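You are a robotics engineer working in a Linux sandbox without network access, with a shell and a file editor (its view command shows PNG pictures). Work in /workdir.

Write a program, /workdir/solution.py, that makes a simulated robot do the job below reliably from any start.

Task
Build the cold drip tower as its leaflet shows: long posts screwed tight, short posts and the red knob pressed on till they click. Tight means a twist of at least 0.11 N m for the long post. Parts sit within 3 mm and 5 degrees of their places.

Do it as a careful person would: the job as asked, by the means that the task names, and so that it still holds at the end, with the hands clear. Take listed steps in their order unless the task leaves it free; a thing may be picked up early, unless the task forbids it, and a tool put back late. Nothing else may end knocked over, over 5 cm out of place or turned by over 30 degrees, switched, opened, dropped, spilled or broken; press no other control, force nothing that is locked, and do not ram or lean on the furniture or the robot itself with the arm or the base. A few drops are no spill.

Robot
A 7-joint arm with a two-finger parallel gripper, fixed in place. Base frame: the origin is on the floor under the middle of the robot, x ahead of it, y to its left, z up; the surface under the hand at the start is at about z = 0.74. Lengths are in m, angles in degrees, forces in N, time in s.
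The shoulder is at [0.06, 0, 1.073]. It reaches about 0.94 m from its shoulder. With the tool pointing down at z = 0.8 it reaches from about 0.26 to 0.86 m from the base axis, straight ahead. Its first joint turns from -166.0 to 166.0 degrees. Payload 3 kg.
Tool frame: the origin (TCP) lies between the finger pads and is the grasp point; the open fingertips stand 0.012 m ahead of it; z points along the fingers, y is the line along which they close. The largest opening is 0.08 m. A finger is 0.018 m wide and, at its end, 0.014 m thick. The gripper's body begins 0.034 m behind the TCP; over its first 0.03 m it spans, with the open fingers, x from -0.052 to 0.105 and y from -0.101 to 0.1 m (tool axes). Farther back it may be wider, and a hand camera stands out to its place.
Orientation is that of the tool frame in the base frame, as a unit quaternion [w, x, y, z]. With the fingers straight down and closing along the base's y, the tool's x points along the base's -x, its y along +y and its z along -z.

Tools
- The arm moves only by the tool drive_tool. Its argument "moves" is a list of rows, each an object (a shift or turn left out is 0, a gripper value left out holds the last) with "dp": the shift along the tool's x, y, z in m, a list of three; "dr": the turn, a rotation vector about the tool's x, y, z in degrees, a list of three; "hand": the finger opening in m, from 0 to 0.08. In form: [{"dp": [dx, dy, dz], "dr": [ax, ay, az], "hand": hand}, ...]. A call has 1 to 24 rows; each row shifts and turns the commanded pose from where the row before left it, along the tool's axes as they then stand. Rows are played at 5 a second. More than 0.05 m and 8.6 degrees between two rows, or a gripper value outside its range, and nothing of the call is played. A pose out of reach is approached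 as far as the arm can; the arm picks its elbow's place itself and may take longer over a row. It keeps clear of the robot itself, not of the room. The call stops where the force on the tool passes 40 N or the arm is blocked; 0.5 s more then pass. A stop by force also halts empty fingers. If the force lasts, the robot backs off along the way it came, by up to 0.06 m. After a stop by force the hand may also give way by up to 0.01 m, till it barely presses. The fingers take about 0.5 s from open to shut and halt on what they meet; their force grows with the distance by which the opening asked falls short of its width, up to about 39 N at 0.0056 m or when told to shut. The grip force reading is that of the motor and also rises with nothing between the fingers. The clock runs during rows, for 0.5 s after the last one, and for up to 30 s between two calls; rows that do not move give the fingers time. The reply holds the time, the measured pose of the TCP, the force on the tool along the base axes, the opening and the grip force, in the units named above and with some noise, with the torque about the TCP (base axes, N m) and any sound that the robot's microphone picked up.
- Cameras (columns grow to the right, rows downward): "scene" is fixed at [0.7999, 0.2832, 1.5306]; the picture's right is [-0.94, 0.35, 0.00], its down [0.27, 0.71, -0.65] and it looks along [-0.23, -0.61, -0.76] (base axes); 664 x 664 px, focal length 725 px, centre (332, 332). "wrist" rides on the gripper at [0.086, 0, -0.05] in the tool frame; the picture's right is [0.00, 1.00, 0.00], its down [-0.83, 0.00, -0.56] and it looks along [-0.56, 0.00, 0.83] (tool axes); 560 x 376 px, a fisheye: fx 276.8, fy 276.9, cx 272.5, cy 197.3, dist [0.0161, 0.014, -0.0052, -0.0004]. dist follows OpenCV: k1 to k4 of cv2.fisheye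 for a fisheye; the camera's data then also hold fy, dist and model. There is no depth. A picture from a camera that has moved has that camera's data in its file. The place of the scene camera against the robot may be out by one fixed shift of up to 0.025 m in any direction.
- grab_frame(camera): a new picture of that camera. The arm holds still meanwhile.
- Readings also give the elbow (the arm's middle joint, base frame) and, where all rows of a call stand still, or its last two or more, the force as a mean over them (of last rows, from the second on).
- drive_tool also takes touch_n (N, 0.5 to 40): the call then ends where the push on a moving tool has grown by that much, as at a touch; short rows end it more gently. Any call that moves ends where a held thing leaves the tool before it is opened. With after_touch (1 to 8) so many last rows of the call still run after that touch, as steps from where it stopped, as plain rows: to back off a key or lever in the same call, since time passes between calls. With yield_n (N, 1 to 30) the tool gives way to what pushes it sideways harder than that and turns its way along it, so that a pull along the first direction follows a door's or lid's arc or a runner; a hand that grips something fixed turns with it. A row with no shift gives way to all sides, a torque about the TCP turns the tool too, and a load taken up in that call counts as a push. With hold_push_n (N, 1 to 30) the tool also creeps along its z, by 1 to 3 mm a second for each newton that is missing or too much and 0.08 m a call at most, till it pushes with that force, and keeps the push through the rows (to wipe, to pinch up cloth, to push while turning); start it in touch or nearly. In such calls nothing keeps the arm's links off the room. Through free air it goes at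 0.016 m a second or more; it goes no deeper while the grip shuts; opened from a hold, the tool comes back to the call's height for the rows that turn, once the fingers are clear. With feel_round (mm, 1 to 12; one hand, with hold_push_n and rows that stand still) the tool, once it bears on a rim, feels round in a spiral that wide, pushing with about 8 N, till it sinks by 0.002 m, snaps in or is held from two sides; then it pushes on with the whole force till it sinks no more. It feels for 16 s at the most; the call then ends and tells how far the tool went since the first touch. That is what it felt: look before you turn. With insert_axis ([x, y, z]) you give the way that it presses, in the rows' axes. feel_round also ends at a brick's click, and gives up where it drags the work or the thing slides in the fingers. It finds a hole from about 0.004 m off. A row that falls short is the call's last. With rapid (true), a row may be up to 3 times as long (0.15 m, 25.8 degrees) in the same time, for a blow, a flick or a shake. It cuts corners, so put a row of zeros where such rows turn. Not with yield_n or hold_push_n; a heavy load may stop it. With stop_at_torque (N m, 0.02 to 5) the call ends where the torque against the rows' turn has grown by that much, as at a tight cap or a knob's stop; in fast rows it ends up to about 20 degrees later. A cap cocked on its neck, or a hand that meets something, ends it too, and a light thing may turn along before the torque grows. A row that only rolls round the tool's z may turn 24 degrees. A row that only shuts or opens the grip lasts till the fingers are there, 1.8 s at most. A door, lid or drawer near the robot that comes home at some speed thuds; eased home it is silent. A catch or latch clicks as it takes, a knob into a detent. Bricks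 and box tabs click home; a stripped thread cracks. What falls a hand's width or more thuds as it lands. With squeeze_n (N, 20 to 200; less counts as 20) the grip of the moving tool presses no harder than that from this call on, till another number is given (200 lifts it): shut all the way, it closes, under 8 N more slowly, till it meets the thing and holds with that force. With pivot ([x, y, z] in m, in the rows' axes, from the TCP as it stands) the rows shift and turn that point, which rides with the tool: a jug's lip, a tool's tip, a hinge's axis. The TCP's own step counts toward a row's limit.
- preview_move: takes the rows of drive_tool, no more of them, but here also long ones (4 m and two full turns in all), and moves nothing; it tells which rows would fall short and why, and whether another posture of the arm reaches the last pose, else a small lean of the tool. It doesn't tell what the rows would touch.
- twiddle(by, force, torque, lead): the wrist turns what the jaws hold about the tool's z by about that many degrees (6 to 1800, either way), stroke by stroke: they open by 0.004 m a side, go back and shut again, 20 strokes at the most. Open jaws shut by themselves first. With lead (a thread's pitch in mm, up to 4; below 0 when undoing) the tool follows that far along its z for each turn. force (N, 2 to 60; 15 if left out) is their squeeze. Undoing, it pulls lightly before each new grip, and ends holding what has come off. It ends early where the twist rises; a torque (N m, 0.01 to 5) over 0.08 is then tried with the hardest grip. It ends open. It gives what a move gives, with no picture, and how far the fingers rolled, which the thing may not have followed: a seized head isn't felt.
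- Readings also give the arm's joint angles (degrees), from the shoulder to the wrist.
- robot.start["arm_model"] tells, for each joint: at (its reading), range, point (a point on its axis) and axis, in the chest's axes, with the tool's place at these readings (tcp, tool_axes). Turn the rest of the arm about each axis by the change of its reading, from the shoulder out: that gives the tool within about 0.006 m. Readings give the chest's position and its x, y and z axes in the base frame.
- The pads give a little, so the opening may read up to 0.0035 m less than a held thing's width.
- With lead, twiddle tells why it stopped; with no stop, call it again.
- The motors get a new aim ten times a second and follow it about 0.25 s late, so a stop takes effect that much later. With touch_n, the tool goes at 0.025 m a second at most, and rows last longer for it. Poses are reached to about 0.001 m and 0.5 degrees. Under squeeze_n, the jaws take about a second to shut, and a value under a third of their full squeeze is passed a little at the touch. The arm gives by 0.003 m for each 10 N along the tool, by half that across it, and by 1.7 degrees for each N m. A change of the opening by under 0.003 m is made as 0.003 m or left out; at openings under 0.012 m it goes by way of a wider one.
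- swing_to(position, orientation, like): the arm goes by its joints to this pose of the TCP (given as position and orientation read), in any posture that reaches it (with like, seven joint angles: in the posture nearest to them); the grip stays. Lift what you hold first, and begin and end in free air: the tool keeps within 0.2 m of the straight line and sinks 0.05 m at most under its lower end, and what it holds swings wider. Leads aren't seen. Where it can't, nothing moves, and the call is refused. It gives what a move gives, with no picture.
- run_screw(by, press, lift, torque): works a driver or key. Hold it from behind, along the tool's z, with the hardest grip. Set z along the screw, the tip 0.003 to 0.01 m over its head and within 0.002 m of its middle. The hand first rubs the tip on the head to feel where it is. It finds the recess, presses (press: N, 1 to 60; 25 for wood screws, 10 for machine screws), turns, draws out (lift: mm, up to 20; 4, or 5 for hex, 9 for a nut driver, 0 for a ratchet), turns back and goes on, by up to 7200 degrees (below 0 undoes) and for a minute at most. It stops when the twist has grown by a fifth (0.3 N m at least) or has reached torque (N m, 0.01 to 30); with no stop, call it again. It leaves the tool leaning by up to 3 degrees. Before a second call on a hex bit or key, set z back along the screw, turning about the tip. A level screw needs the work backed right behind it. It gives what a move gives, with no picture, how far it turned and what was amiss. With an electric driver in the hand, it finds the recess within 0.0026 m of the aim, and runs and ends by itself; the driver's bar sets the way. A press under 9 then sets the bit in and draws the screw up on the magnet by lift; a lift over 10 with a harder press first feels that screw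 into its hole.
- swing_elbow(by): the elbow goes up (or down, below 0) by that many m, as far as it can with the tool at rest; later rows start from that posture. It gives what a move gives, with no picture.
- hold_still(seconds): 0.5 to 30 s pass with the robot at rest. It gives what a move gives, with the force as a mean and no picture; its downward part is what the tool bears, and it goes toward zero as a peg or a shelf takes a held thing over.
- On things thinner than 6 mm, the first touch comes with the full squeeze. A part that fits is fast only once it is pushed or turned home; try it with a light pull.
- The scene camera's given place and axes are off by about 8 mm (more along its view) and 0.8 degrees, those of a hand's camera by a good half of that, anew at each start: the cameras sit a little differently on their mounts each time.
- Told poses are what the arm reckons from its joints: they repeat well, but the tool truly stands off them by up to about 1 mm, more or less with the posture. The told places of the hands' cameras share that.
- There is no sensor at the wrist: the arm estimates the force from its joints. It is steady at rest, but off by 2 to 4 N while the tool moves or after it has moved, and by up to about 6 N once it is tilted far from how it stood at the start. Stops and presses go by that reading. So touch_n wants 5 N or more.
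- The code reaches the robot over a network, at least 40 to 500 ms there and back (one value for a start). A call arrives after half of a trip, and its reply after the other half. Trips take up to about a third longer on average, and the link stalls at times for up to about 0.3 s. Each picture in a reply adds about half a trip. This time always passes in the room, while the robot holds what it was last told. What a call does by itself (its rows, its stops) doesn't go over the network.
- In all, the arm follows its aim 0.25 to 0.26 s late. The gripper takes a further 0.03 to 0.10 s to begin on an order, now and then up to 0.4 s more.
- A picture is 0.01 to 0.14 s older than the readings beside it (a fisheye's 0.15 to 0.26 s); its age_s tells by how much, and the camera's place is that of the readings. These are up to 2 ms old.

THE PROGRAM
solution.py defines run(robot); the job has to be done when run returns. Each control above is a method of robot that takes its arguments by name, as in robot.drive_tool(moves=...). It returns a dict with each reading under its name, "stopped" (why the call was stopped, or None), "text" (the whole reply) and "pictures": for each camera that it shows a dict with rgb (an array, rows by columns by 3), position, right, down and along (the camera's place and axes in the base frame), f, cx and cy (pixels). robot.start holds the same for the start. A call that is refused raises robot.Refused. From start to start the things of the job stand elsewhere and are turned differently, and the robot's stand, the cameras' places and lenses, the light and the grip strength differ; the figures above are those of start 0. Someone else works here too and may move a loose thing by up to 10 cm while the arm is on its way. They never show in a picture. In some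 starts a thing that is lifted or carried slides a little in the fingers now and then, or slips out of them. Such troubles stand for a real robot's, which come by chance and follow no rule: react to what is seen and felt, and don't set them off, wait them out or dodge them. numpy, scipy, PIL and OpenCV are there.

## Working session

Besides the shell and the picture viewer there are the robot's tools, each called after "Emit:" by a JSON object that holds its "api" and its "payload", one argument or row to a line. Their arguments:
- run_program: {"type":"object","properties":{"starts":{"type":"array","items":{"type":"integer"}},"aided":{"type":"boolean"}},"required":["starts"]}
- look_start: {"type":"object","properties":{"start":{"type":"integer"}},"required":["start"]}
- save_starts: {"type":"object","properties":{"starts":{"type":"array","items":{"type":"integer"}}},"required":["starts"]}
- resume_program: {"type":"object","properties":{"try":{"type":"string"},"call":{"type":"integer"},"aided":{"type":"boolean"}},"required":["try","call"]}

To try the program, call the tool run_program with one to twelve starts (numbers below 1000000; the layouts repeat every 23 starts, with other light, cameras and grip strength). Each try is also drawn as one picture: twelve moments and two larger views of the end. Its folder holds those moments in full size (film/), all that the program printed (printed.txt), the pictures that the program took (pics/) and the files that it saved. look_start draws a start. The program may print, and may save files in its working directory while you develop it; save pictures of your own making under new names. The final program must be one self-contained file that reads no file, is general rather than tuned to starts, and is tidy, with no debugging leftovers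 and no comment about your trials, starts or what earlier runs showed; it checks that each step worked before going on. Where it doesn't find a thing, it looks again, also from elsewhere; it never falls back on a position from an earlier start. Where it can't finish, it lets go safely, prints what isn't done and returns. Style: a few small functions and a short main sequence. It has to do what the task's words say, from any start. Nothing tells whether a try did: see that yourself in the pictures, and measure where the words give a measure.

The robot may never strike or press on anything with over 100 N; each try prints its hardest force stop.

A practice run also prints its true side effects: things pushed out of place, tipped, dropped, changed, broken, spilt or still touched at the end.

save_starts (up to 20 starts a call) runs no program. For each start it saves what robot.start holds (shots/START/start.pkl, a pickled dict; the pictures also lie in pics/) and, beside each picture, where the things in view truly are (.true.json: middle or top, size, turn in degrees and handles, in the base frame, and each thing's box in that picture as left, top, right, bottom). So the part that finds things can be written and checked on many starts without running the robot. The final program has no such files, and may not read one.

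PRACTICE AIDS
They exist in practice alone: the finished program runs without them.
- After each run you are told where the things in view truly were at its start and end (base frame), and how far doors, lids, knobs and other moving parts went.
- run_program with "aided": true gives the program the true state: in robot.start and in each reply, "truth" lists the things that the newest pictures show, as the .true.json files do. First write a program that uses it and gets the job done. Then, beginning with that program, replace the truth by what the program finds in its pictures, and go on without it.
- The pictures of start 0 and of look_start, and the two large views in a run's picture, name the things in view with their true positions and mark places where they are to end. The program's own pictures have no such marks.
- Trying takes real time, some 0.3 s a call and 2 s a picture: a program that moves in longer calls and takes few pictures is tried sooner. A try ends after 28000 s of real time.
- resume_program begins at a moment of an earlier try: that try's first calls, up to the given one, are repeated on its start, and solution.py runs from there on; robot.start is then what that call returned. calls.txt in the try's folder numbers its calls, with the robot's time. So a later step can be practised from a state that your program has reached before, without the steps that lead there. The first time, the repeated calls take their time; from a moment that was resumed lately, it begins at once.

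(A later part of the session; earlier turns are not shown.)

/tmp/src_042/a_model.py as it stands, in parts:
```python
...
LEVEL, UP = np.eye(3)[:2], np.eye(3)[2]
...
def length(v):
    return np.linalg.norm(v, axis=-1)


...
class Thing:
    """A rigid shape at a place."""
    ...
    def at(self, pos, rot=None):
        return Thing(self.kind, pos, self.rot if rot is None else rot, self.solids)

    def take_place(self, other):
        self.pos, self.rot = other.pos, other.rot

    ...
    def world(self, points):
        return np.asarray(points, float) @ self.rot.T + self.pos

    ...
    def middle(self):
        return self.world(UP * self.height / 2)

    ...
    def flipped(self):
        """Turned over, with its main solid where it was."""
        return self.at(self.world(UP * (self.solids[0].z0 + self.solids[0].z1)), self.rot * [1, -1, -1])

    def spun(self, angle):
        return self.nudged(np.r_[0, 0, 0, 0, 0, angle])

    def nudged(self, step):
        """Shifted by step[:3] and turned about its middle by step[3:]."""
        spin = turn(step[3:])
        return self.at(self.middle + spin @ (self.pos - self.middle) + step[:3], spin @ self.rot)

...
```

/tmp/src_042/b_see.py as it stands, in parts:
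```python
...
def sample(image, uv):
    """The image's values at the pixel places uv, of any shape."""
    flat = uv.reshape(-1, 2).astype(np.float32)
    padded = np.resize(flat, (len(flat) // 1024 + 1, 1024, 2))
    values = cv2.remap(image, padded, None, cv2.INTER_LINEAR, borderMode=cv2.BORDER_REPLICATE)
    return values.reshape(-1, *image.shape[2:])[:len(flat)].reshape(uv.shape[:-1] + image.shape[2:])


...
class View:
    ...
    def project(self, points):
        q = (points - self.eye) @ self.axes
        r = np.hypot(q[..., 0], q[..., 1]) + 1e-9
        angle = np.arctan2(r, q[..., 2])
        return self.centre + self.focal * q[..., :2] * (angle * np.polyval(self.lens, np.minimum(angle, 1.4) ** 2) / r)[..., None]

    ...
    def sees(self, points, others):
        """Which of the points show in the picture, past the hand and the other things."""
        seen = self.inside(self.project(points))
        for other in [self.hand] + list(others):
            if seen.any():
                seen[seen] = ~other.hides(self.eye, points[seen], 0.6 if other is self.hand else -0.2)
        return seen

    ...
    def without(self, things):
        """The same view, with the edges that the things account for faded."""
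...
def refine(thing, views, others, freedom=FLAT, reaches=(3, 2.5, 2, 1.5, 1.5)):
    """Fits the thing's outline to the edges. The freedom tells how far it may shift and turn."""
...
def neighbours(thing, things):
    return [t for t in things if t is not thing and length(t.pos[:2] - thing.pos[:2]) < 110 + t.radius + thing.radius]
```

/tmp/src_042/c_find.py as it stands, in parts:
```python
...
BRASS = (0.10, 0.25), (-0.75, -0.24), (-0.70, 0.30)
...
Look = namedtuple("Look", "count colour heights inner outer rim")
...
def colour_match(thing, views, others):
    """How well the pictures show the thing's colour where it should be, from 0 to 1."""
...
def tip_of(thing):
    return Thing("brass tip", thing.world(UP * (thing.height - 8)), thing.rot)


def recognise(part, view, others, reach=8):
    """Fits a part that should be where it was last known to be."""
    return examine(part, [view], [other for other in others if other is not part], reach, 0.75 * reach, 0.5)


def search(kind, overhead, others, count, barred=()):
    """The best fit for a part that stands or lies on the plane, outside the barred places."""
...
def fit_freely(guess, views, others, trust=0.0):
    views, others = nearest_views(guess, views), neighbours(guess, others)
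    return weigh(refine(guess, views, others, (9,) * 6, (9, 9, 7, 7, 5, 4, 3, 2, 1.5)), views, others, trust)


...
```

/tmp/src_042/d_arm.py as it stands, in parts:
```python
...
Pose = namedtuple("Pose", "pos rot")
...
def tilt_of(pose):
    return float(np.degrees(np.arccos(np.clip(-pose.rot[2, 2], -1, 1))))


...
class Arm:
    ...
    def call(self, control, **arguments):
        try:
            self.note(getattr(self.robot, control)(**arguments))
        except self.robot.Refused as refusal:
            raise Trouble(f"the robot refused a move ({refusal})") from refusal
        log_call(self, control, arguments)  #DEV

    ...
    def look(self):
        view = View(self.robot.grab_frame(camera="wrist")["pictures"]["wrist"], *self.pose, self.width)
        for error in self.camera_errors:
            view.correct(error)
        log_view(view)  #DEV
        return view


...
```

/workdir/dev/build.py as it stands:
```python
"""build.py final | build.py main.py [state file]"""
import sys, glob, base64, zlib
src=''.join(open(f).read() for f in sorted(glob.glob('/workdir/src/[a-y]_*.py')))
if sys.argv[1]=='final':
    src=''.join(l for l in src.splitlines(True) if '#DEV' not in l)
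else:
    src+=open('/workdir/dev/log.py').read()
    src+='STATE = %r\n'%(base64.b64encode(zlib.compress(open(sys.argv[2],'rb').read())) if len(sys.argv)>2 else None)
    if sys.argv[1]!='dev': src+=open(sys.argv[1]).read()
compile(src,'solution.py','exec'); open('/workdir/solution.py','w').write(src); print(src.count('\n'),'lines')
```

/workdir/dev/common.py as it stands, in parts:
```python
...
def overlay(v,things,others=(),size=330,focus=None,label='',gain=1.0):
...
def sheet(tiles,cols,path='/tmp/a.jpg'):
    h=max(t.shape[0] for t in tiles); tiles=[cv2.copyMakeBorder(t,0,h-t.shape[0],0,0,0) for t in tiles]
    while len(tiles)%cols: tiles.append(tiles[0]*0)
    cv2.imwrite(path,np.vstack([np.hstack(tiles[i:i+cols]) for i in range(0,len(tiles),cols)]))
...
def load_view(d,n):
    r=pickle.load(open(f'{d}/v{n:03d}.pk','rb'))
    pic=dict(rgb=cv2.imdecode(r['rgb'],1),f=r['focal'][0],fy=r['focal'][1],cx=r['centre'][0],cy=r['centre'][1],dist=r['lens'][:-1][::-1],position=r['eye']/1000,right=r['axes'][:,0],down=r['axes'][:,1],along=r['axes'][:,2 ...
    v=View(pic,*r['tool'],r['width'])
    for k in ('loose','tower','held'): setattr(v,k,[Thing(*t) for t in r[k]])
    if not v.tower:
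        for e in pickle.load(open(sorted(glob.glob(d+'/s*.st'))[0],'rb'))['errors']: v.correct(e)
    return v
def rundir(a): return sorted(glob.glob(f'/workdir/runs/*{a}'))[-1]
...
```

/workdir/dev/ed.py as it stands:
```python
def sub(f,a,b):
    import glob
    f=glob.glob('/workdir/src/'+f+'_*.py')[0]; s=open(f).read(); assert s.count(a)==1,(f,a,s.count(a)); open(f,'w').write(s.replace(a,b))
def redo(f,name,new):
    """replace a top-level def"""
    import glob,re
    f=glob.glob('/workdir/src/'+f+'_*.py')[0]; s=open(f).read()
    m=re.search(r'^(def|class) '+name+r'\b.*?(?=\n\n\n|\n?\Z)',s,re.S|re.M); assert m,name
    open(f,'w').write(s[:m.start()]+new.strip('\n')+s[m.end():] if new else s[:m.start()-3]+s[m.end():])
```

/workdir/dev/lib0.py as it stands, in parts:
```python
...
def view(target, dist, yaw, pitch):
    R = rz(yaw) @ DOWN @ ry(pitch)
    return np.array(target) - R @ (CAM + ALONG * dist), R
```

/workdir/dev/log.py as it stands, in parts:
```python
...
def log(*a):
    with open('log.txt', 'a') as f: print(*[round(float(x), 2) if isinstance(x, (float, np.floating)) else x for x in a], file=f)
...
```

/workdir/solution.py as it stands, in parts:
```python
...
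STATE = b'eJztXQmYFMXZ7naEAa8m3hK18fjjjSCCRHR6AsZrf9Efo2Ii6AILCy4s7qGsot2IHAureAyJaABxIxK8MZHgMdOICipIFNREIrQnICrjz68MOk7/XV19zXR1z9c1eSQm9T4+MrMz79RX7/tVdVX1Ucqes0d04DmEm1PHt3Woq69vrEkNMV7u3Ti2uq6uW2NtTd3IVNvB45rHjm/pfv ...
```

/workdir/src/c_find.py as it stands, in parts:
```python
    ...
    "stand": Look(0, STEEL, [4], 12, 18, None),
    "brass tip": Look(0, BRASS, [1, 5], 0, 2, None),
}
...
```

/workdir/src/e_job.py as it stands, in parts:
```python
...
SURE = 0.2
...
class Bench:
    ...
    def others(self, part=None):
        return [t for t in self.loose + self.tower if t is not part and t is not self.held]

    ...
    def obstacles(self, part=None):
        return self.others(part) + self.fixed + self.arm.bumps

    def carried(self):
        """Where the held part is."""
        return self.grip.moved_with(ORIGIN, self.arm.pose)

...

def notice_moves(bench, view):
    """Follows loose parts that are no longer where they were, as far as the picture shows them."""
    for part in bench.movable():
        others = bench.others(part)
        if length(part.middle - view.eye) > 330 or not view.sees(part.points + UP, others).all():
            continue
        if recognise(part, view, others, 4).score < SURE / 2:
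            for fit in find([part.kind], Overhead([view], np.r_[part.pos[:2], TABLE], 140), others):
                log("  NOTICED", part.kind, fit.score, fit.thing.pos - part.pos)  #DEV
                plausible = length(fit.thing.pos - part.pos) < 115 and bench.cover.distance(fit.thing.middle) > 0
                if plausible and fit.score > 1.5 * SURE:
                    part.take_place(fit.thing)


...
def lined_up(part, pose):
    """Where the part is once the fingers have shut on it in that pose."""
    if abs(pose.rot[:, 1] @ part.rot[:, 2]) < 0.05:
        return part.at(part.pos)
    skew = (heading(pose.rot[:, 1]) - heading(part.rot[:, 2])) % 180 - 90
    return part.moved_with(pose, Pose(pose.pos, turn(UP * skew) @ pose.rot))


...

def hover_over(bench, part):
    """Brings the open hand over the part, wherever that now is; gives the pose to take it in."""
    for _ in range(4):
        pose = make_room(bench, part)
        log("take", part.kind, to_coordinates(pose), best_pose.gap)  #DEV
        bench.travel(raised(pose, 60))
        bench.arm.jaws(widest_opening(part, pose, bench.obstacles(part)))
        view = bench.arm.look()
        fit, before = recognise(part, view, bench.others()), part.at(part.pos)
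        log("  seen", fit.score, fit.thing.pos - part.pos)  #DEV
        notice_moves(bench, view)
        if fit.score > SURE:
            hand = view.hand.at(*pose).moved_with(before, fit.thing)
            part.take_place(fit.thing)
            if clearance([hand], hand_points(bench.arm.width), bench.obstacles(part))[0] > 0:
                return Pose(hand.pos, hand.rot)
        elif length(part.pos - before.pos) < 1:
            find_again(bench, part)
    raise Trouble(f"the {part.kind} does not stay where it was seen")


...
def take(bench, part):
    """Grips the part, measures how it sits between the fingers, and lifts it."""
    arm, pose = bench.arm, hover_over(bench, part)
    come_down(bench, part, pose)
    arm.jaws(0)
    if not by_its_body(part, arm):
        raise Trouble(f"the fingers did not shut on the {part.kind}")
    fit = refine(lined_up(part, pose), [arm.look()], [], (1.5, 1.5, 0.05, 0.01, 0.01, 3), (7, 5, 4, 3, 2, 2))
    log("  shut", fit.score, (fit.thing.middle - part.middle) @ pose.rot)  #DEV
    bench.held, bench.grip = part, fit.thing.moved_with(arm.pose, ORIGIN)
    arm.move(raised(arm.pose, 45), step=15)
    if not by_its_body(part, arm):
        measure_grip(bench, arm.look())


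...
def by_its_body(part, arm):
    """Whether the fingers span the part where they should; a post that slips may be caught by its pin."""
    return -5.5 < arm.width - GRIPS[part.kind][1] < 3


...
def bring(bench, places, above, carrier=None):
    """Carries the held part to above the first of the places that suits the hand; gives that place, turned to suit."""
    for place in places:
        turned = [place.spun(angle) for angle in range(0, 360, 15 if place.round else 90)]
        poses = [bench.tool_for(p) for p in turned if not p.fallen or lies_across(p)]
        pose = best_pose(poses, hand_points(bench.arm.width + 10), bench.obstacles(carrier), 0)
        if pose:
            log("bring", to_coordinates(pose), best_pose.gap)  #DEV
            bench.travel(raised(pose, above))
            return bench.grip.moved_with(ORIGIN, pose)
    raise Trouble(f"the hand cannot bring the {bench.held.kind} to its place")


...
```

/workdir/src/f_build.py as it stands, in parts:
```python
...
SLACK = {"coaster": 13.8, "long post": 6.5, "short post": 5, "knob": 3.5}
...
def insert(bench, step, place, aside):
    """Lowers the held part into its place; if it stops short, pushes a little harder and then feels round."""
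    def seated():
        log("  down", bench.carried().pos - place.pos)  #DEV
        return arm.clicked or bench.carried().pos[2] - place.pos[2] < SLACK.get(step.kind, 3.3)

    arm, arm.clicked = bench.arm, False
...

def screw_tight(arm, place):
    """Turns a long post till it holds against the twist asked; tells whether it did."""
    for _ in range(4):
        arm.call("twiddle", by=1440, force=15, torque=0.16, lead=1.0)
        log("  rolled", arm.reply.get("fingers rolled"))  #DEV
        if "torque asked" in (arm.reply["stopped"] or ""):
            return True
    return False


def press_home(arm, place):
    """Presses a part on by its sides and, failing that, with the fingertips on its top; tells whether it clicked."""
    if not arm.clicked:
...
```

```bash
cd /workdir && python - <<'E'
import re,glob
for f in sorted(glob.glob('/workdir/runs/0[345]*/log.txt')):
    s=open(f).read()
    for blk in s.split('== STATE call ')[1:]:
        if 'FELT' in blk or 'TOP PRESS' in blk:
            L=[l.strip() for l in blk.split('\n') if re.match(r'  (at|shut|grip|SLID|tower|down|FELT|TOP|placed|TROUBLE)',l)]
            i=next(i for i,l in enumerate(L) if l[:3] in('FEL','TOP'))
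            print(f.split('/')[-2],blk.split(' real')[0],'|',re.sub(' +',' ',' | '.join(L[max(0,i-6):i+4])))
E
cd dev; cat crop.py | head -30
```

```text
031_start301 83 collar | at [ 0. 0.2 -0.3] 0.72 [ 0.7 0.2 -0. ] | shut 0.73 [ 0.5 0.6 -0. ] | grip 0.74 0.73 0.69 [ 0.2 -0. 0.4] | tower 0.64 [-0. -0.] 0.0 | down [0.8 0.3 6.4] | down [0.3 0.6 6.4] | FELT | down [-1.6 3. 0.3] | tower 0.67 [-0.1 -0.1] -0.04 | placed 0.71 [-1.7 2.6 -0. ] 0.14
031_start302 171 large shelf | at [ 0.1 0.9 -0.5] 0.56 [ 0.1 0.1 -0. ] | shut 0.67 [-0.8 0.5 -0.2] | grip 0.53 0.53 0.53 [ 0. -0.8 0. ] | tower 0.56 [ 1.2 -0.6] -0.17 | down [-0.3 0.5 12.9] | down [-0.4 0.4 12.6] | FELT | down [-1.3 -2.6 0.1] | tower 0.63 [-1.1 -2.6] -1.23 | placed 0.63 [-0.1 -0. -0. ] 0.15
031_start302 303 short post | at [-0.5 -0.3 0.6] 0.75 [0. 0.3 0. ] | shut 0.69 [-0.3 -0. 0. ] | grip 0.46 0.45 0.48 [-0.1 -0.1 -0.9] | tower 0.53 [ 0.5 -0.2] -0.06 | down [-0.2 0.2 9.3] | down [-0.1 0.1 9.3] | FELT | down [-0.6 0.7 -0.7] | tower 0.46 [0.4 0. ] 0.24 | placed 0.43 [-0.4 -0.1 -0.1] 0.15
031_start303 211 amber glass | at [ 0.1 -0.7 -0.1] 0.56 [-0.1 0.1 -0. ] | shut 0.5 [-0. 0.2 -0.1] | grip 0.48 0.47 0.48 [-0.2 -0.2 0. ] | tower 0.67 [-0.2 -0. ] -0.08 | down [ 0.8 -0.7 15.9] | down [ 0.5 -0.4 15. ] | FELT | down [ 0.5 0.8 -0.1] | tower 0.65 [-0.1 0.5] -0.43 | placed 0.58 [0.8 0.1 0.2] 0.38
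032_start400 157 large shelf | at [-0.3 0. 0.3] 0.62 [-0.2 -0.2 -0. ] | shut 0.67 [-0.2 0.7 -0.2] | grip 0.54 0.54 0.54 [-0.4 0.1 -0.1] | tower 0.56 [ 1.1 -0.2] -0.14 | down [-0.4 -0.2 13.2] | down [-0.3 -0.1 12.9] | FELT | down [-0.5 -0.6 0.6] | tower 0.59 [-0.4 -0.8] 0.05 | placed 0.61 [ 0. -0.1 0.2] 0.05
033_start406 477 lid | at [-0.6 0.7 0.2] 0.61 [-0.3 0.5 -0. ] | shut 0.57 [-0.1 1.1 -0. ] | grip 0.51 0.51 0.5 [0. 0.1 0.1] | tower 0.65 [ 0.1 -0.3] 0.04 | down [1.8 1.8 5.4] | down [1.8 1.7 5.1] | FELT | down [-1.4 0.4 -0.6] | tower 0.66 [1. 1.5] -0.4 | placed 0.72 [-1.4 -0.4 0. ] 0.05
034_start412 445 rod | at [ 0.4 -0.2 0.7] 0.62 [ 0.3 0.1 -0. ] | shut 0.38 [ 0.5 -0.6 -0. ] | SLID 0.55 0.58 0.57 [-0.1 0.1 3.9] | tower 0.55 [-0.2 0.3] 0.02 | down [1.1 0.6 4.1] | down [0.8 0.5 4.1] | FELT | down [ 1.7 -1.9 2.3] | tower 0.55 [ 0.4 -1.5] 0.45 | placed 0.73 [1.4 0.2 0. ] 0.58
034_start412 466 lid | at [-0.5 0.1 -0.6] 0.49 [-0.7 0.2 -0. ] | shut 0.53 [-0.6 -0.2 -0. ] | grip 0.45 0.45 0.51 [-0.1 0.1 0.2] | tower 0.62 [-0.3 -0.1] 0.07 | down [ 7.4 3.3 23.9] | down [ 7.5 3.5 23.8] | FELT | down [7.3 3.7 6.3] | TROUBLE the lid does not go into its place | grip 0.57 0.56 0.57 [ 0.2 -0.1 0.9]
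034_start412 518 lid | at [ 0.1 -0.2 0.8] 0.55 [-0.2 0.1 -0. ] | shut 0.53 [-0.3 -0. -0. ] | grip 0.46 0.46 0.47 [ 0.1 -0. -0.2] | tower 0.57 [-0.4 -1.2] 0.35 | down [ 2.9 0.7 24. ] | down [ 3.3 0.4 23.2] | FELT | down [ 2.7 -1.1 17.4] | TROUBLE the lid does not go into its place | SLID 0.1 0.21 0.37 [ 0.1 -0. -5.6]
034_start412 555 lid | at [ 0.8 0.7 -0.6] 0.49 [-0.2 0.3 -0. ] | shut 0.49 [-0.3 0.2 -0. ] | grip 0.46 0.46 0.49 [ 0.1 -0.1 0. ] | tower 0.59 [-0.2 -1.8] 0.45 | down [3.2 1.4 6.3] | down [2.9 1.2 6.2] | FELT | down [ 1.9 3.7 -0.1] | tower 0.59 [0.1 1.6] 0.36 | placed 0.69 [1.2 1.3 0. ] 0.16
034_start413 361 lid | at [-0.1 -0.7 0.1] 0.58 [-0.3 0.2 0. ] | shut 0.53 [-0.2 0.3 0. ] | grip 0.47 0.47 0.47 [ 0.3 0.2 -0.1] | tower 0.65 [-0.3 0.3] -0.07 | down [ 0.3 1.8 24.1] | down [-1.5 -0.4 9.9] | FELT | down [-1.5 -0.1 6.5] | TROUBLE the lid does not go into its place | SLID 0.17 0.24 0.31 [ 0. 0. -4.2]
034_start413 412 lid | at [ 0.3 0.2 -0.2] 0.59 [-0.4 -0.1 0. ] | shut 0.57 [-0.6 0.6 -0. ] | grip 0.5 0.5 0.5 [0.5 0.1 0.1] | tower 0.68 [-1.5 -1.3] 0.09 | down [0.5 1.2 8.2] | down [0.6 1.1 7.9] | FELT | down [-0.9 0.2 7.8] | TROUBLE the lid does not go into its place | SLID 0.18 0.26 0.4 [-0. 0.1 -4.5]
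034_start413 446 lid | at [ 1. -0.5 -0.3] 0.62 [-0.3 0.2 -0. ] | shut 0.58 [-0.3 0.1 -0. ] | grip 0.48 0.48 0.43 [ 0.5 -0.1 0.1] | tower 0.68 [-1.6 -1.6] 0.08 | down [ 0.6 -0.9 16.8] | down [ 0.1 -0.7 10.7] | FELT | down [-1.4 -1.7 7.2] | TROUBLE the lid does not go into its place | SLID 0.33 0.33 0.6 [0.5 0.7 0.7]
034_start413 483 lid | at [-0. 0.4 -0.3] 0.58 [-0.4 -0.2 0. ] | shut 0.56 [-0.8 1.1 -0. ] | grip 0.46 0.46 0.48 [ 0.3 -0. 0.1] | tower 0.64 [-1.5 -1.1] 0.03 | down [ 0.5 -0.5 15.7] | down [-0.1 -0.6 9.5] | FELT | down [ 0.4 -1.5 7.6] | TROUBLE the lid does not go into its place | SLID 0.28 0.29 0.65 [0.5 0.4 0.3]
034_start413 519 lid | at [-0.3 -0.4 0.1] 0.59 [-0.8 -0.1 -0. ] | shut 0.57 [-0.7 0.5 -0. ] | grip 0.48 0.48 0.43 [ 0.3 -0. -0.1] | tower 0.67 [-0.7 1.2] 0.04 | down [-0.2 -0.5 17.3] | down [-0.1 -0.6 16.6] | FELT | down [-0.4 -2. 9. ] | TROUBLE the lid does not go into its place | SLID 0.28 0.3 0.5 [ 1.2 0.8 -0.5]
034_start413 553 lid | at [ 0.1 0.2 -0.2] 0.58 [-0.1 0.2 0. ] | shut 0.58 [-0.2 1.1 -0. ] | grip 0.5 0.5 0.47 [ 0.3 -0.1 0.1] | tower 0.66 [-0.4 1.3] 0.11 | down [ 0. -0. 10.4] | down [0.7 0.4 9.6] | FELT | down [ 1. -1.7 7.3] | TROUBLE the lid does not go into its place | SLID 0.31 0.3 0.57 [-0.1 0.1 1.3]
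034_start413 592 lid | at [ 0.4 0. -0.4] 0.58 [-0.4 0.1 0. ] | shut 0.57 [-0.4 0.7 -0. ] | grip 0.41 0.42 0.43 [ 0.4 -0. 0.1] | tower 0.66 [0.1 1.7] 0.07 | down [-0.5 -1.3 8.9] | down [-0.3 -0.8 9.1] | FELT | down [-1.2 -0.7 7.3] | TROUBLE the lid does not go into its place | SLID 0.31 0.31 0.56 [-0.2 0.2 1.3]
042_start417 395 knob | at [ 0.3 -0.1 -0.1] 0.75 [-0.7 -0. 0. ] | shut 0.71 [-0.7 -0.2 0. ] | grip 0.69 0.69 0.65 [-0.2 0.1 -0.6] | tower 0.55 [-0.1 0.2] -0.3 | down [-0.1 0. 7.6] | down [0. 0.2 7.6] | FELT | down [1.6 3.2 1. ] | tower 0.48 [0.5 0.1] 0.17 | placed 0.55 [0.6 1.6 0. ] 0.07
049_start423 187 large shelf | at [-0.1 -0.9 0. ] 0.49 [-0.3 -0.8 -0. ] | shut 0.49 [ 0.4 1.4 -0.3] | grip 0.57 0.57 0.57 [-0. -0.5 0.7] | tower 0.6 [ 0.5 -0.3] 0.05 | down [ 0.6 0. 13.5] | down [ 0.5 0.1 13.2] | FELT | down [-1.3 -0.8 1. ] | tower 0.63 [-1.3 -1. ] -0.28 | placed 0.66 [ 0.1 -0.1 0.3] 0.02
049_start427 200 long post | at [-0. 0.6 -0.2] 0.54 [ 1. 0.2 -0. ] | shut 0.48 [ 0.4 0.3 -0. ] | SLID 0.36 0.37 0.49 [-0.2 0.1 2.2] | tower 0.55 [-1. -0.4] -0.07 | down [ 0.6 -0.6 13.3] | down [ 0.4 -0.3 13.3] | FELT | down [ 3. -5.3 2. ] | tower 0.59 [0.1 0.3] 0.0 | placed 0.04 [-0.2 -0.2 -0. ] 0.2
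049_start428 133 long post | at [0.2 0.2 0.2] 0.69 [-0.4 0. 0. ] | shut 0.34 [-1.4 0.2 0. ] | grip 0.54 0.53 0.48 [ 0.4 -0.4 -0.2] | tower 0.7 [-0.1 -0.6] -0.07 | down [ 0.9 -0.7 10.9] | down [ 1.1 -0.6 10.9] | FELT | down [1. 2.5 2.7] | tower 0.64 [0.1 1. ] 0.38 | placed 0.73 [-0.2 0.5 0.1] 0.09
"""crop.py cols x0 x1 y0 y1 zoom run:v1,v2 ..."""
import pickle,cv2,numpy as np,sys,glob
cols,x0,x1,y0,y1=map(int,sys.argv[1:6]); z=float(sys.argv[6]); ims=[]
for a in sys.argv[7:]:
    r,vs=a.split(':')
    for n in map(int,vs.split(',')):
        d=pickle.load(open('/workdir/runs/%s/v%03d.pk'%(r,n),'rb')); im=cv2.imdecode(d['rgb'],1)[...,::-1]
        im=cv2.resize(im[y0:y1,x0:x1],None,fx=z,fy=z,interpolation=cv2.INTER_CUBIC)
        cv2.putText(im,'%s:%d'%(r[-3:],n),(4,16),0,0.55,(0,255,255),2); ims.append(im)
while len(ims)%cols: ims.append(0*ims[0])
cv2.imwrite('/tmp/a.jpg',np.vstack([np.hstack(ims[i:i+cols]) for i in range(0,len(ims),cols)]))
```

```bash
cd /workdir/dev && awk '/STATE call 133/,/FELT/' ../runs/049_start428/log.txt | cut -c1-110; awk '/STATE call 200/,/FELT/' ../runs/049_start427/log.txt | grep -v "#" | head -30| cut -c1-110 | tr '\n' '|'; cat > g1.py <<'E'
from common import *
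tiles=[]
for a in sys.argv[1:]:
    r,ns=a.split(':')
    for n in ns.split(','):
        v=load_view(rundir(r),int(n)); T=v.held or [min(v.loose,key=lambda t:length(t.middle-v.hand.pos))]
        tiles+= [overlay(v,T,[],300,focus=T[0],label=r[-3:]+' '+n),overlay(v,[],[],300,focus=T[0])]
sheet(tiles,4)
E
python g1.py 049_start427:68,69 049_start428:$(awk '/STATE call 133/,/FELT/' ../runs/049_start428/log.txt | grep view | tail -2 | awk '{print $2}' | paste -sd,)
```

```text
== STATE call 133 long post real 243
take long post [ -7. 756. 837. -15.  -0.  -0.] 20.32
    #135 t255 drive {'moves': 2} [811.1 -92.7 897. ] F [-0.5, -0.1, 1.8] w 44.0  
    view 43
  seen 0.74 [-0.8  0.2 -0. ]
    #138 t259 drive {'moves': 10, 'touch_n': 7} [809.8 -91.8 837.2] F [-0.7, -0.6, 2.8] w 44.0  
    view 44
  at [0.2 0.2 0.2] 0.69 [-0.4  0.   0. ]
    #140 t260 drive {'moves': 2} [809.8 -91.8 837.3] F [-0.8, -0.5, 2.9] w 21.3  
    view 45
  shut 0.34 [-1.4  0.2  0. ]
bring [ 11.9 664.2 859.3  46.   -0.4  -0. ] 33.48
    view 46
  grip 0.54 0.53 0.48 [ 0.4 -0.4 -0.2]
  tower 0.7 [-0.1 -0.6] -0.07
    #147 t272 drive {'moves': 14, 'touch_n': 6} [710.1 136.4 870.3] F [-0.7, -0.8, 1.9] w 21.3  stopped in row
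  down [ 0.9 -0.7 10.9]
    #148 t273 drive {'moves': 10, 'touch_n': 8} [710.3 136.5 870.3] F [-0.8, -1.1, 2.6] w 21.3  stopped in row
  down [ 1.1 -0.6 10.9]
  FELT
== STATE call 200 long post real 529|take long post [ 13.3 662.2 775.4 126.6  22.6  27.4] 10.9|    view 61|  seen 0.42 [1.5 0.1 0. ]|    view 62|  at [-0.6 -0.7 -0.7] 0.38 [ 0.   0.1 -0. ]|    view 63|  shut 0.43 [ 0.4  0.7 -0.3]|  spot room 61.54|bring [ 40.3 432.3 784.1  67.8  53.3 -62.9] 18.08|    view 64|  grip 0.51 0.51 0.52 [-0.5 -0.3  1.5]|  down [ 0.3  0.2 15.7]|    view 65|  set 0.28 [-0.2 -0.9  0. ]|take long post [ 40.1 431.  837.   45.   -0.   -0. ] 67.0|    view 66|  seen 0.56 [1.1 3.1 0. ]|    view 67|  at [-0.   0.6 -0.2] 0.54 [ 1.   0.2 -0. ]|    view 68|  shut 0.48 [ 0.4  0.3 -0. ]|bring [ 15.4 639.4 858.8  39.4   0.2   0.4] 20.15|    view 69|  SLID 0.36 0.37 0.49 [-0.2  0.1  2.2]|  tower 0.55 [-1.  -0.4] -0.07|  down [ 0.6 -0.6 13.3]|  down [ 0.4 -0.3 13.3]|  FELT|
```

View /tmp/a.jpg

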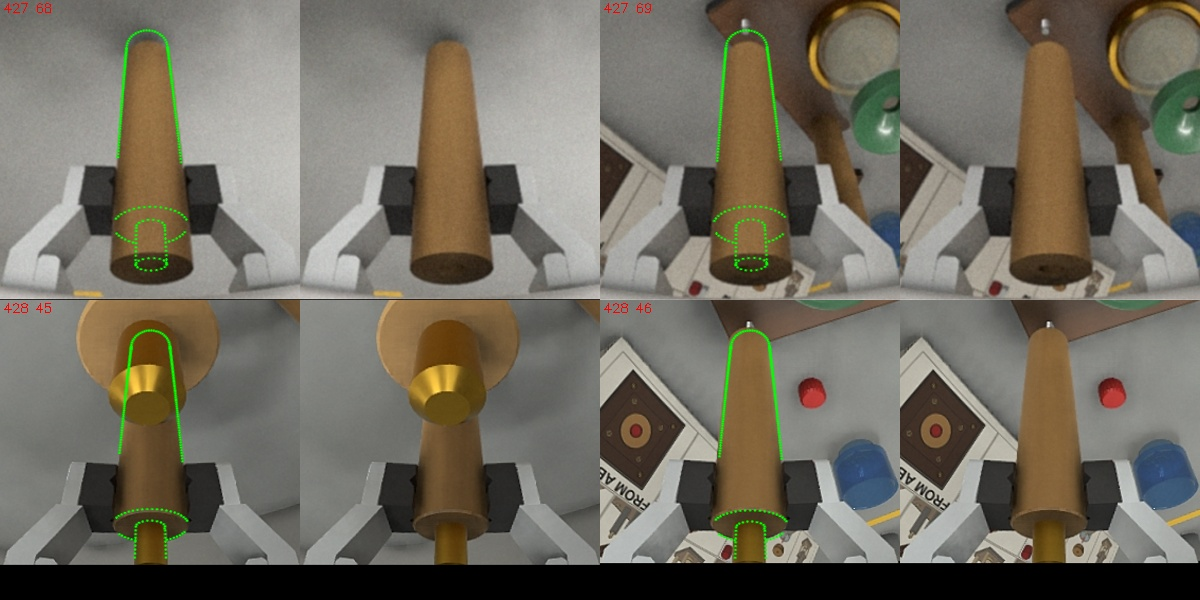

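```bash
cd /workdir/dev && grep -n "def neighbours" -A4 ../src/b_see.py; cat > tipcol.py <<'E'
from common import *
import re
def tones(t,v):
    steps=np.arange(40); r=np.sqrt(np.linspace(0,4,40)); P=t.world(np.c_[r*np.cos(2.4*steps),r*np.sin(2.4*steps),np.resize([1,5],40)])
    ok=v.sees(P,[]); 
    if not ok.any(): return np.full(4,np.nan)
    R,G,B=sample(v.tone,v.project(P))[ok].T
    return np.r_[np.median(R-G),np.median(B-G),np.median(G),ok.sum()]
out={}
for f in sorted(glob.glob('/workdir/runs/0[345]*/log.txt')):
    if f.split('/')[-2][:3] not in ('031','032','033','034','044','049'): continue
    s=open(f).read()
    for tag,pat in (('hover',r'view (\d+)\n  seen 0\.[3-9]'),('grip',r'view (\d+)\n  (?:grip|SLID)')):
      for m in re.finditer(r'take (long post|short post) .*?(?=take |== STATE)',s,re.S):
        k=re.search(pat,m[0])
        if not k: continue
        v=load_view(f[:-8],int(k[1])); t=v.held[0] if v.held else min(v.loose,key=lambda t:length(t.middle[:2]-v.hand.pos[:2]))
        if t.kind!=m[1]: continue
        if not v.held: t=recognise(t,v,v.loose).thing
        a=tones(tip_of(t),v); b=tones(t.at(t.world(UP*(t.height-35))),v)
        out.setdefault((tag,t.kind,bool(t.fallen or tilt_of(Pose(v.hand.pos,v.hand.rot))>45)),[]).append((np.r_[a,b[1],a[1]-b[1]],f.split('/')[-2]+':'+k[1]))
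for k,v in out.items():
    A=np.array([x[0] for x in v]); print(k,len(A),np.isnan(A[:,0]).sum()); print(np.nanpercentile(A,[2,50,98],axis=0))
    print('   worst',[(v[i][1],A[i,1].round(2)) for i in np.argsort(-np.nan_to_num(A[:,1],nan=-9))[:6]])
E
python tipcol.py 2>&1 | sed 's/np.float..//g'
```

```text
245:def neighbours(thing, things):
246-    return [t for t in things if t is not thing and length(t.pos[:2] - thing.pos[:2]) < 110 + t.radius + thing.radius]
('hover', 'long post', False) 185 0
[[ 0.18 -0.85 -0.53 40.   -0.37 -0.51]
 [ 0.25 -0.79 -0.16 40.   -0.34 -0.45]
 [ 0.3  -0.71  0.18 40.   -0.31 -0.36]]
   worst [('049_start427:66', (-0.33)), ('031_start248:55', (-0.68)), ('033_start409:52', (-0.68)), ('033_start407:42', (-0.71)), ('049_start427:27', (-0.71)), ('033_start407:47', (-0.72))]
('hover', 'short post', False) 148 0
[[ 0.17 -0.73 -0.67 40.   -0.   -0.74]
 [ 0.19 -0.68 -0.5  40.    0.02 -0.69]
 [ 0.21 -0.64 -0.12 40.    0.03 -0.65]]
   worst [('044_start416:87', (-0.62)), ('044_start419:12', (-0.62)), ('044_start416:97', (-0.63)), ('044_start418:82', (-0.64)), ('032_start404:92', (-0.64)), ('049_start427:120', (-0.64))]
('grip', 'long post', False) 180 1
[[ 0.08 -0.8  -0.66 18.24 -0.52 -0.47]
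 [ 0.24 -0.76 -0.44 40.   -0.35 -0.42]
 [ 0.26 -0.2  -0.13 40.   -0.3   0.32]]
   worst [('032_start401:30', (0.0)), ('033_start408:60', (-0.01)), ('031_start303:35', (-0.01)), ('044_start422:66', (-0.02)), ('049_start427:69', (-0.34)), ('033_start406:44', (-0.69))]
('grip', 'short post', False) 146 0
[[ 0.09 -0.76 -0.75 20.   -0.01 -0.77]
 [ 0.21 -0.73 -0.53 40.    0.01 -0.74]
 [ 0.23 -0.64 -0.05 40.    0.08 -0.66]]
   worst [('032_start301:90', (-0.0)), ('034_start412:101', (-0.58)), ('032_start301:85', (-0.62)), ('033_start406:104', (-0.64)), ('034_start415:90', (-0.65)), ('049_start425:90', (-0.66))]
('hover', 'long post', True) 26 1
[[ 0.22 -0.78 -0.18 40.   -0.38 -0.44]
 [ 0.24 -0.37 -0.15 40.   -0.37  0.  ]
 [ 0.25 -0.34 -0.02 40.   -0.32  0.02]]
   worst [('031_start301:59', (-0.32)), ('031_start301:78', (-0.35)), ('031_start301:64', (-0.35)), ('031_start301:69', (-0.36)), ('031_start301:169', (-0.36)), ('031_start301:94', (-0.36))]
('grip', 'long post', True) 25 1
[[ 0.17 -0.81 -0.75 40.   -0.34 -0.5 ]
 [ 0.18 -0.25 -0.69 40.   -0.33  0.08]
 [ 0.27 -0.24 -0.2  40.   -0.26  0.09]]
   worst [('031_start301:152', (-0.23)), ('031_start301:67', (-0.24)), ('031_start301:112', (-0.24)), ('031_start301:117', (-0.24)), ('031_start301:97', (-0.25)), ('031_start301:147', (-0.25))]
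```

```bash
cd /workdir && python - <<'E'
import sys; sys.path.insert(0,'dev')
from ed import *
sub('c','''AMBER = ''','''PIN = (0.14, 0.31), (-0.90, -0.55), (-0.75, 0.30)
AMBER = ''')
sub('c','"brass tip": Look(0, BRASS,','"brass tip": Look(0, PIN,')
E
cd dev && cat > ends.py <<'E'
from common import *
import re
for f in sorted(glob.glob('/workdir/runs/0[2345]*/log.txt')):
    s=open(f).read()
    for m in re.finditer(r'AGAIN (\w+ post)((?:(?!AGAIN).)*?)CLOSER ([\d.]+)(.*?)STATE call (\d+)',s,re.S):
        if 'AGAIN' in m[4] or not os.path.exists(f[:-8]+'/s%03d.st'%int(m[5])): continue
        st=pickle.load(open(f[:-8]+'/s%03d.st'%int(m[5]),'rb')); T=[Thing(*t) for t in st['loose']+st['tower']]
        P=[t for t in T if t.kind==m[1] and t.fallen]
        if not P: continue
        p=P[0]; others=[t for t in T if t is not p]
        vs=[load_view(f[:-8],int(n)).without(others) for n in re.findall(r'view (\d+)',m[2])]
        out=[]
        for g in (p,p.flipped(),p.spun(180)):
            ft=fit_freely(g,vs,others,.35); out.append('%.2f/%.2f'%(ft.score,colour_match(tip_of(ft.thing),vs,others)))
        print(f.split('/')[-2],m[5],m[1],len(vs),round(p.lean),*out)
E
python ends.py
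```

```text
020_start1 333 short post 2 90 0.80/0.96 0.51/0.00 0.43/0.00
020_start1 386 short post 1 90 0.00/0.00 0.00/0.00 0.00/0.00
022_start107 340 long post 3 90 0.34/0.00 0.55/0.79 0.26/0.00
022_start108 274 long post 3 90 0.42/0.00 0.61/0.99 0.42/0.42
026_start14 394 short post 3 90 0.74/0.68 0.54/0.00 0.41/0.00
028_start14 266 short post 3 90 0.84/0.99 0.54/0.00 0.44/0.00
031_start301 196 long post 3 90 0.62/0.66 0.46/0.00 0.36/0.00
031_start301 256 long post 3 90 0.71/0.66 0.51/0.00 0.40/0.00
031_start301 339 long post 3 90 0.16/0.00 0.14/0.00 0.13/0.00
049_start427 109 long post 3 111 0.39/0.00 0.53/0.97 0.53/0.97
049_start427 268 long post 3 90 0.54/0.65 0.40/0.00 0.31/0.00
```

```bash
cd /workdir && python - <<'E'
import sys; sys.path.insert(0,'dev')
from ed import *
sub('e','''def hover_over(bench, part):''','''def stands_on_pin(part, view, others):
    """Whether a post that should be upright shows no brass at its top."""
    return (part.kind.endswith("post") and part.lean < 5 and view.sees(tip_of(part).points, others).all()
            and colour_match(tip_of(part), [view], others) < 0.1)


def hover_over(bench, part):''')
sub('e','''        notice_moves(bench, view)
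        if fit.score > SURE:
''','''        notice_moves(bench, view)
        if fit.score > SURE and stands_on_pin(fit.thing, view, bench.others(part)):
            log("  ON PIN")  #DEV
            part.take_place(fit.thing.nudged(np.r_[0, 0, 0, 180, 0, 0]))
        elif fit.score > SURE:
''')
sub('e','''    fit = refine(lined_up(part, pose), [arm.look()], [], (1.5, 1.5, 0.05, 0.01, 0.01, 3), (7, 5, 4, 3, 2, 2))
''','''    others = neighbours(part, bench.others())
    fit = refine(lined_up(part, pose), [arm.look()], others, (1.5, 1.5, 0.05, 0.01, 0.01, 3), (7, 5, 4, 3, 2, 2))
''')
sub('f','''        return arm.clicked or bench.carried().pos[2] - place.pos[2] < SLACK.get(step.kind, 3.3)
''','''        *beside, above = bench.carried().pos - place.pos
        return arm.clicked or (above < SLACK.get(step.kind, 3.3) and length(beside) < 4.8)
''')
redo('f','screw_tight','''
def screw_tight(arm, place):
    """Turns a long post till it holds against the twist asked; tells whether it did."""
    for _ in range(4):
        arm.call("twiddle", by=1440, force=15, torque=0.16, lead=1.0)
        log("  rolled", arm.reply.get("fingers rolled"))  #DEV
        if "torque asked" in (arm.reply["stopped"] or ""):
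            return True
        if not by_its_body(place, arm) and arm.width < 3:
            break
    return False
'''.replace('not by_its_body(place, arm) and ',''))
E
python dev/build.py dev runs/049_start427/s200.st
```

```text
1907 lines
```

Emit:
{"api": "resume_program", "payload": {
  "try": "049_start427",
  "call": 200
}}

```text
start 427: the program ran to its end; ended at 1382 s after 447 calls; force stops 0; side effects: none; picture: runs/051_start427/film.png
truly, at the start (base frame, m): drip tower base middle [0.625, 0.221, 0.758], turned -91.0 degrees; cork coaster middle [0.752, 0.195, 0.744], turned 151.0 degrees; glass carafe middle [0.412, 0.254, 0.77], turned -169.0 degrees; carafe collar middle [0.533, 0.566, 0.748], turned -78.0 degrees; large shelf middle [0.669, -0.002, 0.75], turned -90.0 degrees; amber grounds glass middle [0.583, 0.427, 0.768], turned -170.0 degrees; filter disc middle [0.538, 0.34, 0.761], turned -114.0 degrees; spreader dish middle [0.674, 0.624, 0.747], turned -35.0 degrees; small shelf middle [0.74, 0.37, 0.745], turned -132.0 degrees; blue water glass middle [0.693, 0.483, 0.768], turned -158.0 degrees; valve rod middle [0.681, -0.116, 0.781], turned -123.0 degrees; water glass lid middle [0.402, 0.084, 0.747], turned -103.0 degrees; long post middle [0.803, 0.093, 0.799], turned 85.0 degrees; long post middle [0.779, -0.006, 0.799], turned 72.0 degrees; long post middle [0.861, 0.043, 0.799], turned 78.0 degrees; long post middle [0.897, -0.064, 0.799], turned 98.0 degrees
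truly, at the end (base frame, m): drip tower base middle [0.624, 0.22, 0.758], turned -90.0 degrees; cork coaster middle [0.625, 0.22, 0.766], turned -134.0 degrees; glass carafe middle [0.624, 0.221, 0.8], turned 176.0 degrees; large shelf middle [0.625, 0.22, 0.878], turned 90.0 degrees; amber grounds glass middle [0.625, 0.22, 0.885], turned 176.0 degrees; spreader dish middle [0.625, 0.22, 0.915], turned 171.0 degrees; small shelf middle [0.625, 0.219, 0.946], turned 180.0 degrees; blue water glass middle [0.625, 0.22, 0.963], turned -173.0 degrees; water glass lid middle [0.624, 0.22, 0.992], turned -91.0 degrees; long post middle [0.675, 0.169, 0.822], turned 34.0 degrees; long post middle [0.573, 0.271, 0.822], turned 101.0 degrees; long post middle [0.573, 0.169, 0.822], turned -135.0 degrees; short post middle [0.592, 0.253, 0.916], turned -158.0 degrees; short post middle [0.658, 0.186, 0.916], turned -158.0 degrees; short post middle [0.592, 0.187, 0.916], turned 132.0 degrees; valve knob middle [0.624, 0.22, 1.01], turned 102.0 degrees
A mishap: a part has slipped from the fingers.
A mishap: a part has slipped from the fingers.
The tower is built.
```

```bash
cd /workdir && awk '/large shelf/{exit} {print}' runs/051*/log.txt | grep -v "view \|moves': 2}" | cut -c1-150 | head -70
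```

```text
== STATE call 200 long post real 404
take long post [ 13.3 662.2 775.4 126.6  22.6  27.4] 10.9
  seen 0.42 [1.3 0.2 0. ]
    #206 t578 drive {'moves': 11, 'touch_n': 7} [705.2 152.3 775.1] F [2.5, -1.3, -1.4] w 35.0  
  at [-0.3 -0.1 -0.3] 0.29 [ 0.   0.2 -0. ]
  shut 0.41 [ 0.2  0.  -0.2]
  spot room 61.54
bring [ 40.3 432.2 783.9  67.5  53.2 -62.7] 18.1
  grip 0.49 0.49 0.52 [-0.7 -0.4  1.8]
    #215 t591 drive {'moves': 12, 'touch_n': 6.0} [390.2 279.8 797.7] F [2.3, 1.1, 0.0] w 20.5  stopped in row 3: the force on the tool changed by as 
  down [-0.1 -0.3 15.6]
  set 0.3 [-0.1 -1.9  0. ]
take long post [ 40.  430.6 837.   45.   -0.    0. ] 67.0
  seen 0.58 [0.7 3.6 0. ]
  ON PIN
take long post [ 40.3 433.4 849.2 148.1  18.9  11.4] 49.92
  seen 0.58 [-2.3 -2.9  0. ]
    #227 t610 drive {'moves': 8, 'touch_n': 7} [387.9 277.  849.2] F [2.3, -0.6, -1.1] w 35.6  
  at [-0.2 -0.6 -0. ] 0.53 [ 0.2 -0.  -0.1]
  shut 0.6 [ 0.2 -0.2 -0.1]
  spot room 68.59
bring [ 54.4 443.2 787.3  84.9  18.7 -75.2] 0.0
  grip 0.58 0.55 0.6 [-0.2  0.1  1.9]
    #236 t624 drive {'moves': 11, 'touch_n': 6.0} [318.4 360.4 779.6] F [1.4, 1.9, 0.5] w 22.1  stopped in row 11: the force on the tool changed by as
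  down [-0.2  0.1 -5.8]
  set 0.21 [-4.4  7.4  0. ]
take long post [ 46.7 427.1 800.4  77.9  -3.4  15.6] 34.57
  seen 0.12 [ 4.4 -8.  -0. ]
  AGAIN long post [(0, 0.57, array([349., 324., 751.]), 90)]
  CLOSER 0.67 [348.4 324.  751. ] 90
take long post [ 45.9 429.6 754.9  79.1  -3.1  15.7] 34.44
  seen 0.63 [-0.6  0.3  0. ]
    #263 t677 drive {'moves': 8, 'touch_n': 7} [357.5 308.8 755.1] F [3.7, -0.5, -0.9] w 36.3  
  at [-1.3  0.1  0.2] 0.56 [-1.5  0.1  0.4]
  shut 0.5 [-1.4  0.4  0.3]
    #267 t680 drive {'moves': 4} [357.5 308.8 800.3] F [2.0, -0.4, -0.6] w 0.0  stopped in row 4: the held thing left the tool; the commanded pose is 
  TROUBLE a part has slipped from the fingers
  AGAIN long post [(0, 0.58, array([348., 327., 752.]), 90)]
  CLOSER 0.63 [347.7 327.3 751.5] 90
== STATE call 283 long post real 515
take long post [ 46.2 431.7 755.6  79.3  -3.1  15.7] 34.87
    #286 t722 swing {'by': 0.3} [358.3 311.6 816.3] F [2.9, -0.3, -1.2] w 79.5  
  seen 0.61 [-0.2  0.1  0. ]
    #291 t728 drive {'moves': 8, 'touch_n': 7} [358.6 311.6 755.8] F [2.6, 0.0, -0.3] w 35.6  
  at [ 0.  -0.3  0.2] 0.67 [-0.7  0.1  0.2]
  shut 0.61 [-0.5 -0.1  0.1]
  spot room 73.87
bring [ 42.1 434.4 818.4   9.5  73.7  -9.6] 32.31
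    #297 t738 swing {'by': 0.3} [383.6 291.6 843.7] F [2.3, 1.3, -0.8] w 20.5  
  grip 0.52 0.52 0.53 [-0.6  0.4  2.2]
    #301 t743 drive {'moves': 10, 'touch_n': 6.0} [383.3 290.8 817.6] F [2.5, 0.7, 0.2] w 20.5  stopped in row 7: the force on the tool changed by as 
  down [0.2 0.1 1.3]
  set 0.61 [-0.4 -0.5  0. ]
take long post [ 42.  429.4 837.   45.   -0.    0. ] 67.0
  seen 0.73 [ 0.8  0.8 -0. ]
    #310 t756 drive {'moves': 10, 'touch_n': 7} [378.9 289.  836.5] F [3.2, 0.6, -1.3] w 43.6  
  at [-0.7  0.7 -0.5] 0.73 [-0.1  0.   0. ]
  shut 0.65 [-0.3  0.7 -0. ]
bring [ 15.4 638.8 858.5  41.3  -0.2  -0. ] 19.44
  grip 0.53 0.53 0.58 [-0.2 -0.   0. ]
  tower 0.55 [-0.9 -0.4] -0.07
    #319 t770 drive {'moves': 14, 'touch_n': 6} [675.4 169.9 861.8] F [2.7, 0.0, -0.1] w 22.1  stopped in row 11: the force on the tool changed by as 
  down [0.1 0.4 3.3]
    #320 t837 twidd {'by': 1440, 'force': 15, 'torque': 0.16, 'lead': 1.0} [674.8 168.5 858.8] F [2.8, 0.6, -1.7] w 35.0  the twist at the wrist rose 
  rolled 1022.0
  tower 0.75 [0.1 0.7] 0.05
  placed 0.54 [ 0.2 -0.6 -0.1] 0.14
```

```bash
cd /workdir && python - <<'E'
import re,glob,collections,numpy as np
D=collections.defaultdict(list)
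for f in sorted(glob.glob('/workdir/runs/0[345]*/log.txt')):
    L=open(f).read().split('\n'); k=None
    for i,l in enumerate(L):
        if l.startswith('take '): k=l[5:l.index(' [')]
        if l.startswith('bring'): D['set' if 'spot room' in L[i-1] else k].append(float(l.split()[-1]))
for k,v in D.items(): print(k,len(v),np.sort(v)[:8])
import sys; sys.path.insert(0,'dev')
from ed import *
sub('e','bench.obstacles(carrier), 0)','bench.obstacles(carrier), 0 if carrier else 6)')
E
python dev/build.py dev
```

```text
coaster 40 [19.56 20.79 21.65 21.91 22.2  22.38 24.17 24.26]
carafe 41 [19.13 19.14 27.9  28.67 28.7  28.87 29.28 29.52]
collar 40 [33.66 34.7  40.99 41.38 44.19 44.4  44.78 45.21]
long post 163 [18.47 18.49 18.52 18.56 18.67 18.87 18.91 18.95]
large shelf 40 [29.16 29.28 29.53 29.53 29.61 29.73 29.77 29.78]
amber glass 40 [24.23 24.38 24.47 24.5  24.57 24.66 24.66 24.7 ]
filter 40 [16.05 16.07 16.18 16.26 16.31 16.32 16.35 16.44]
set 174 [ 0.    7.23 12.34 13.46 18.08 18.1  18.1  18.69]
spreader 41 [25.36 25.67 25.78 25.84 25.84 25.87 25.89 25.91]
short post 161 [ 9.46  9.55  9.61  9.78  9.82  9.84  9.92 10.01]
small shelf 40 [19.08 19.09 19.11 19.62 19.64 19.72 19.78 19.81]
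blue glass 41 [17.91 17.92 17.99 18.   18.   18.02 18.05 18.13]
rod 63 [16.92 40.55 40.68 40.69 40.76 40.81 40.88 40.88]
lid 50 [27.94 28.26 28.3  28.35 28.38 28.42 28.48 28.54]
knob 41 [4.5  4.54 4.66 4.67 4.7  4.72 4.77 4.91]
1907 lines
```

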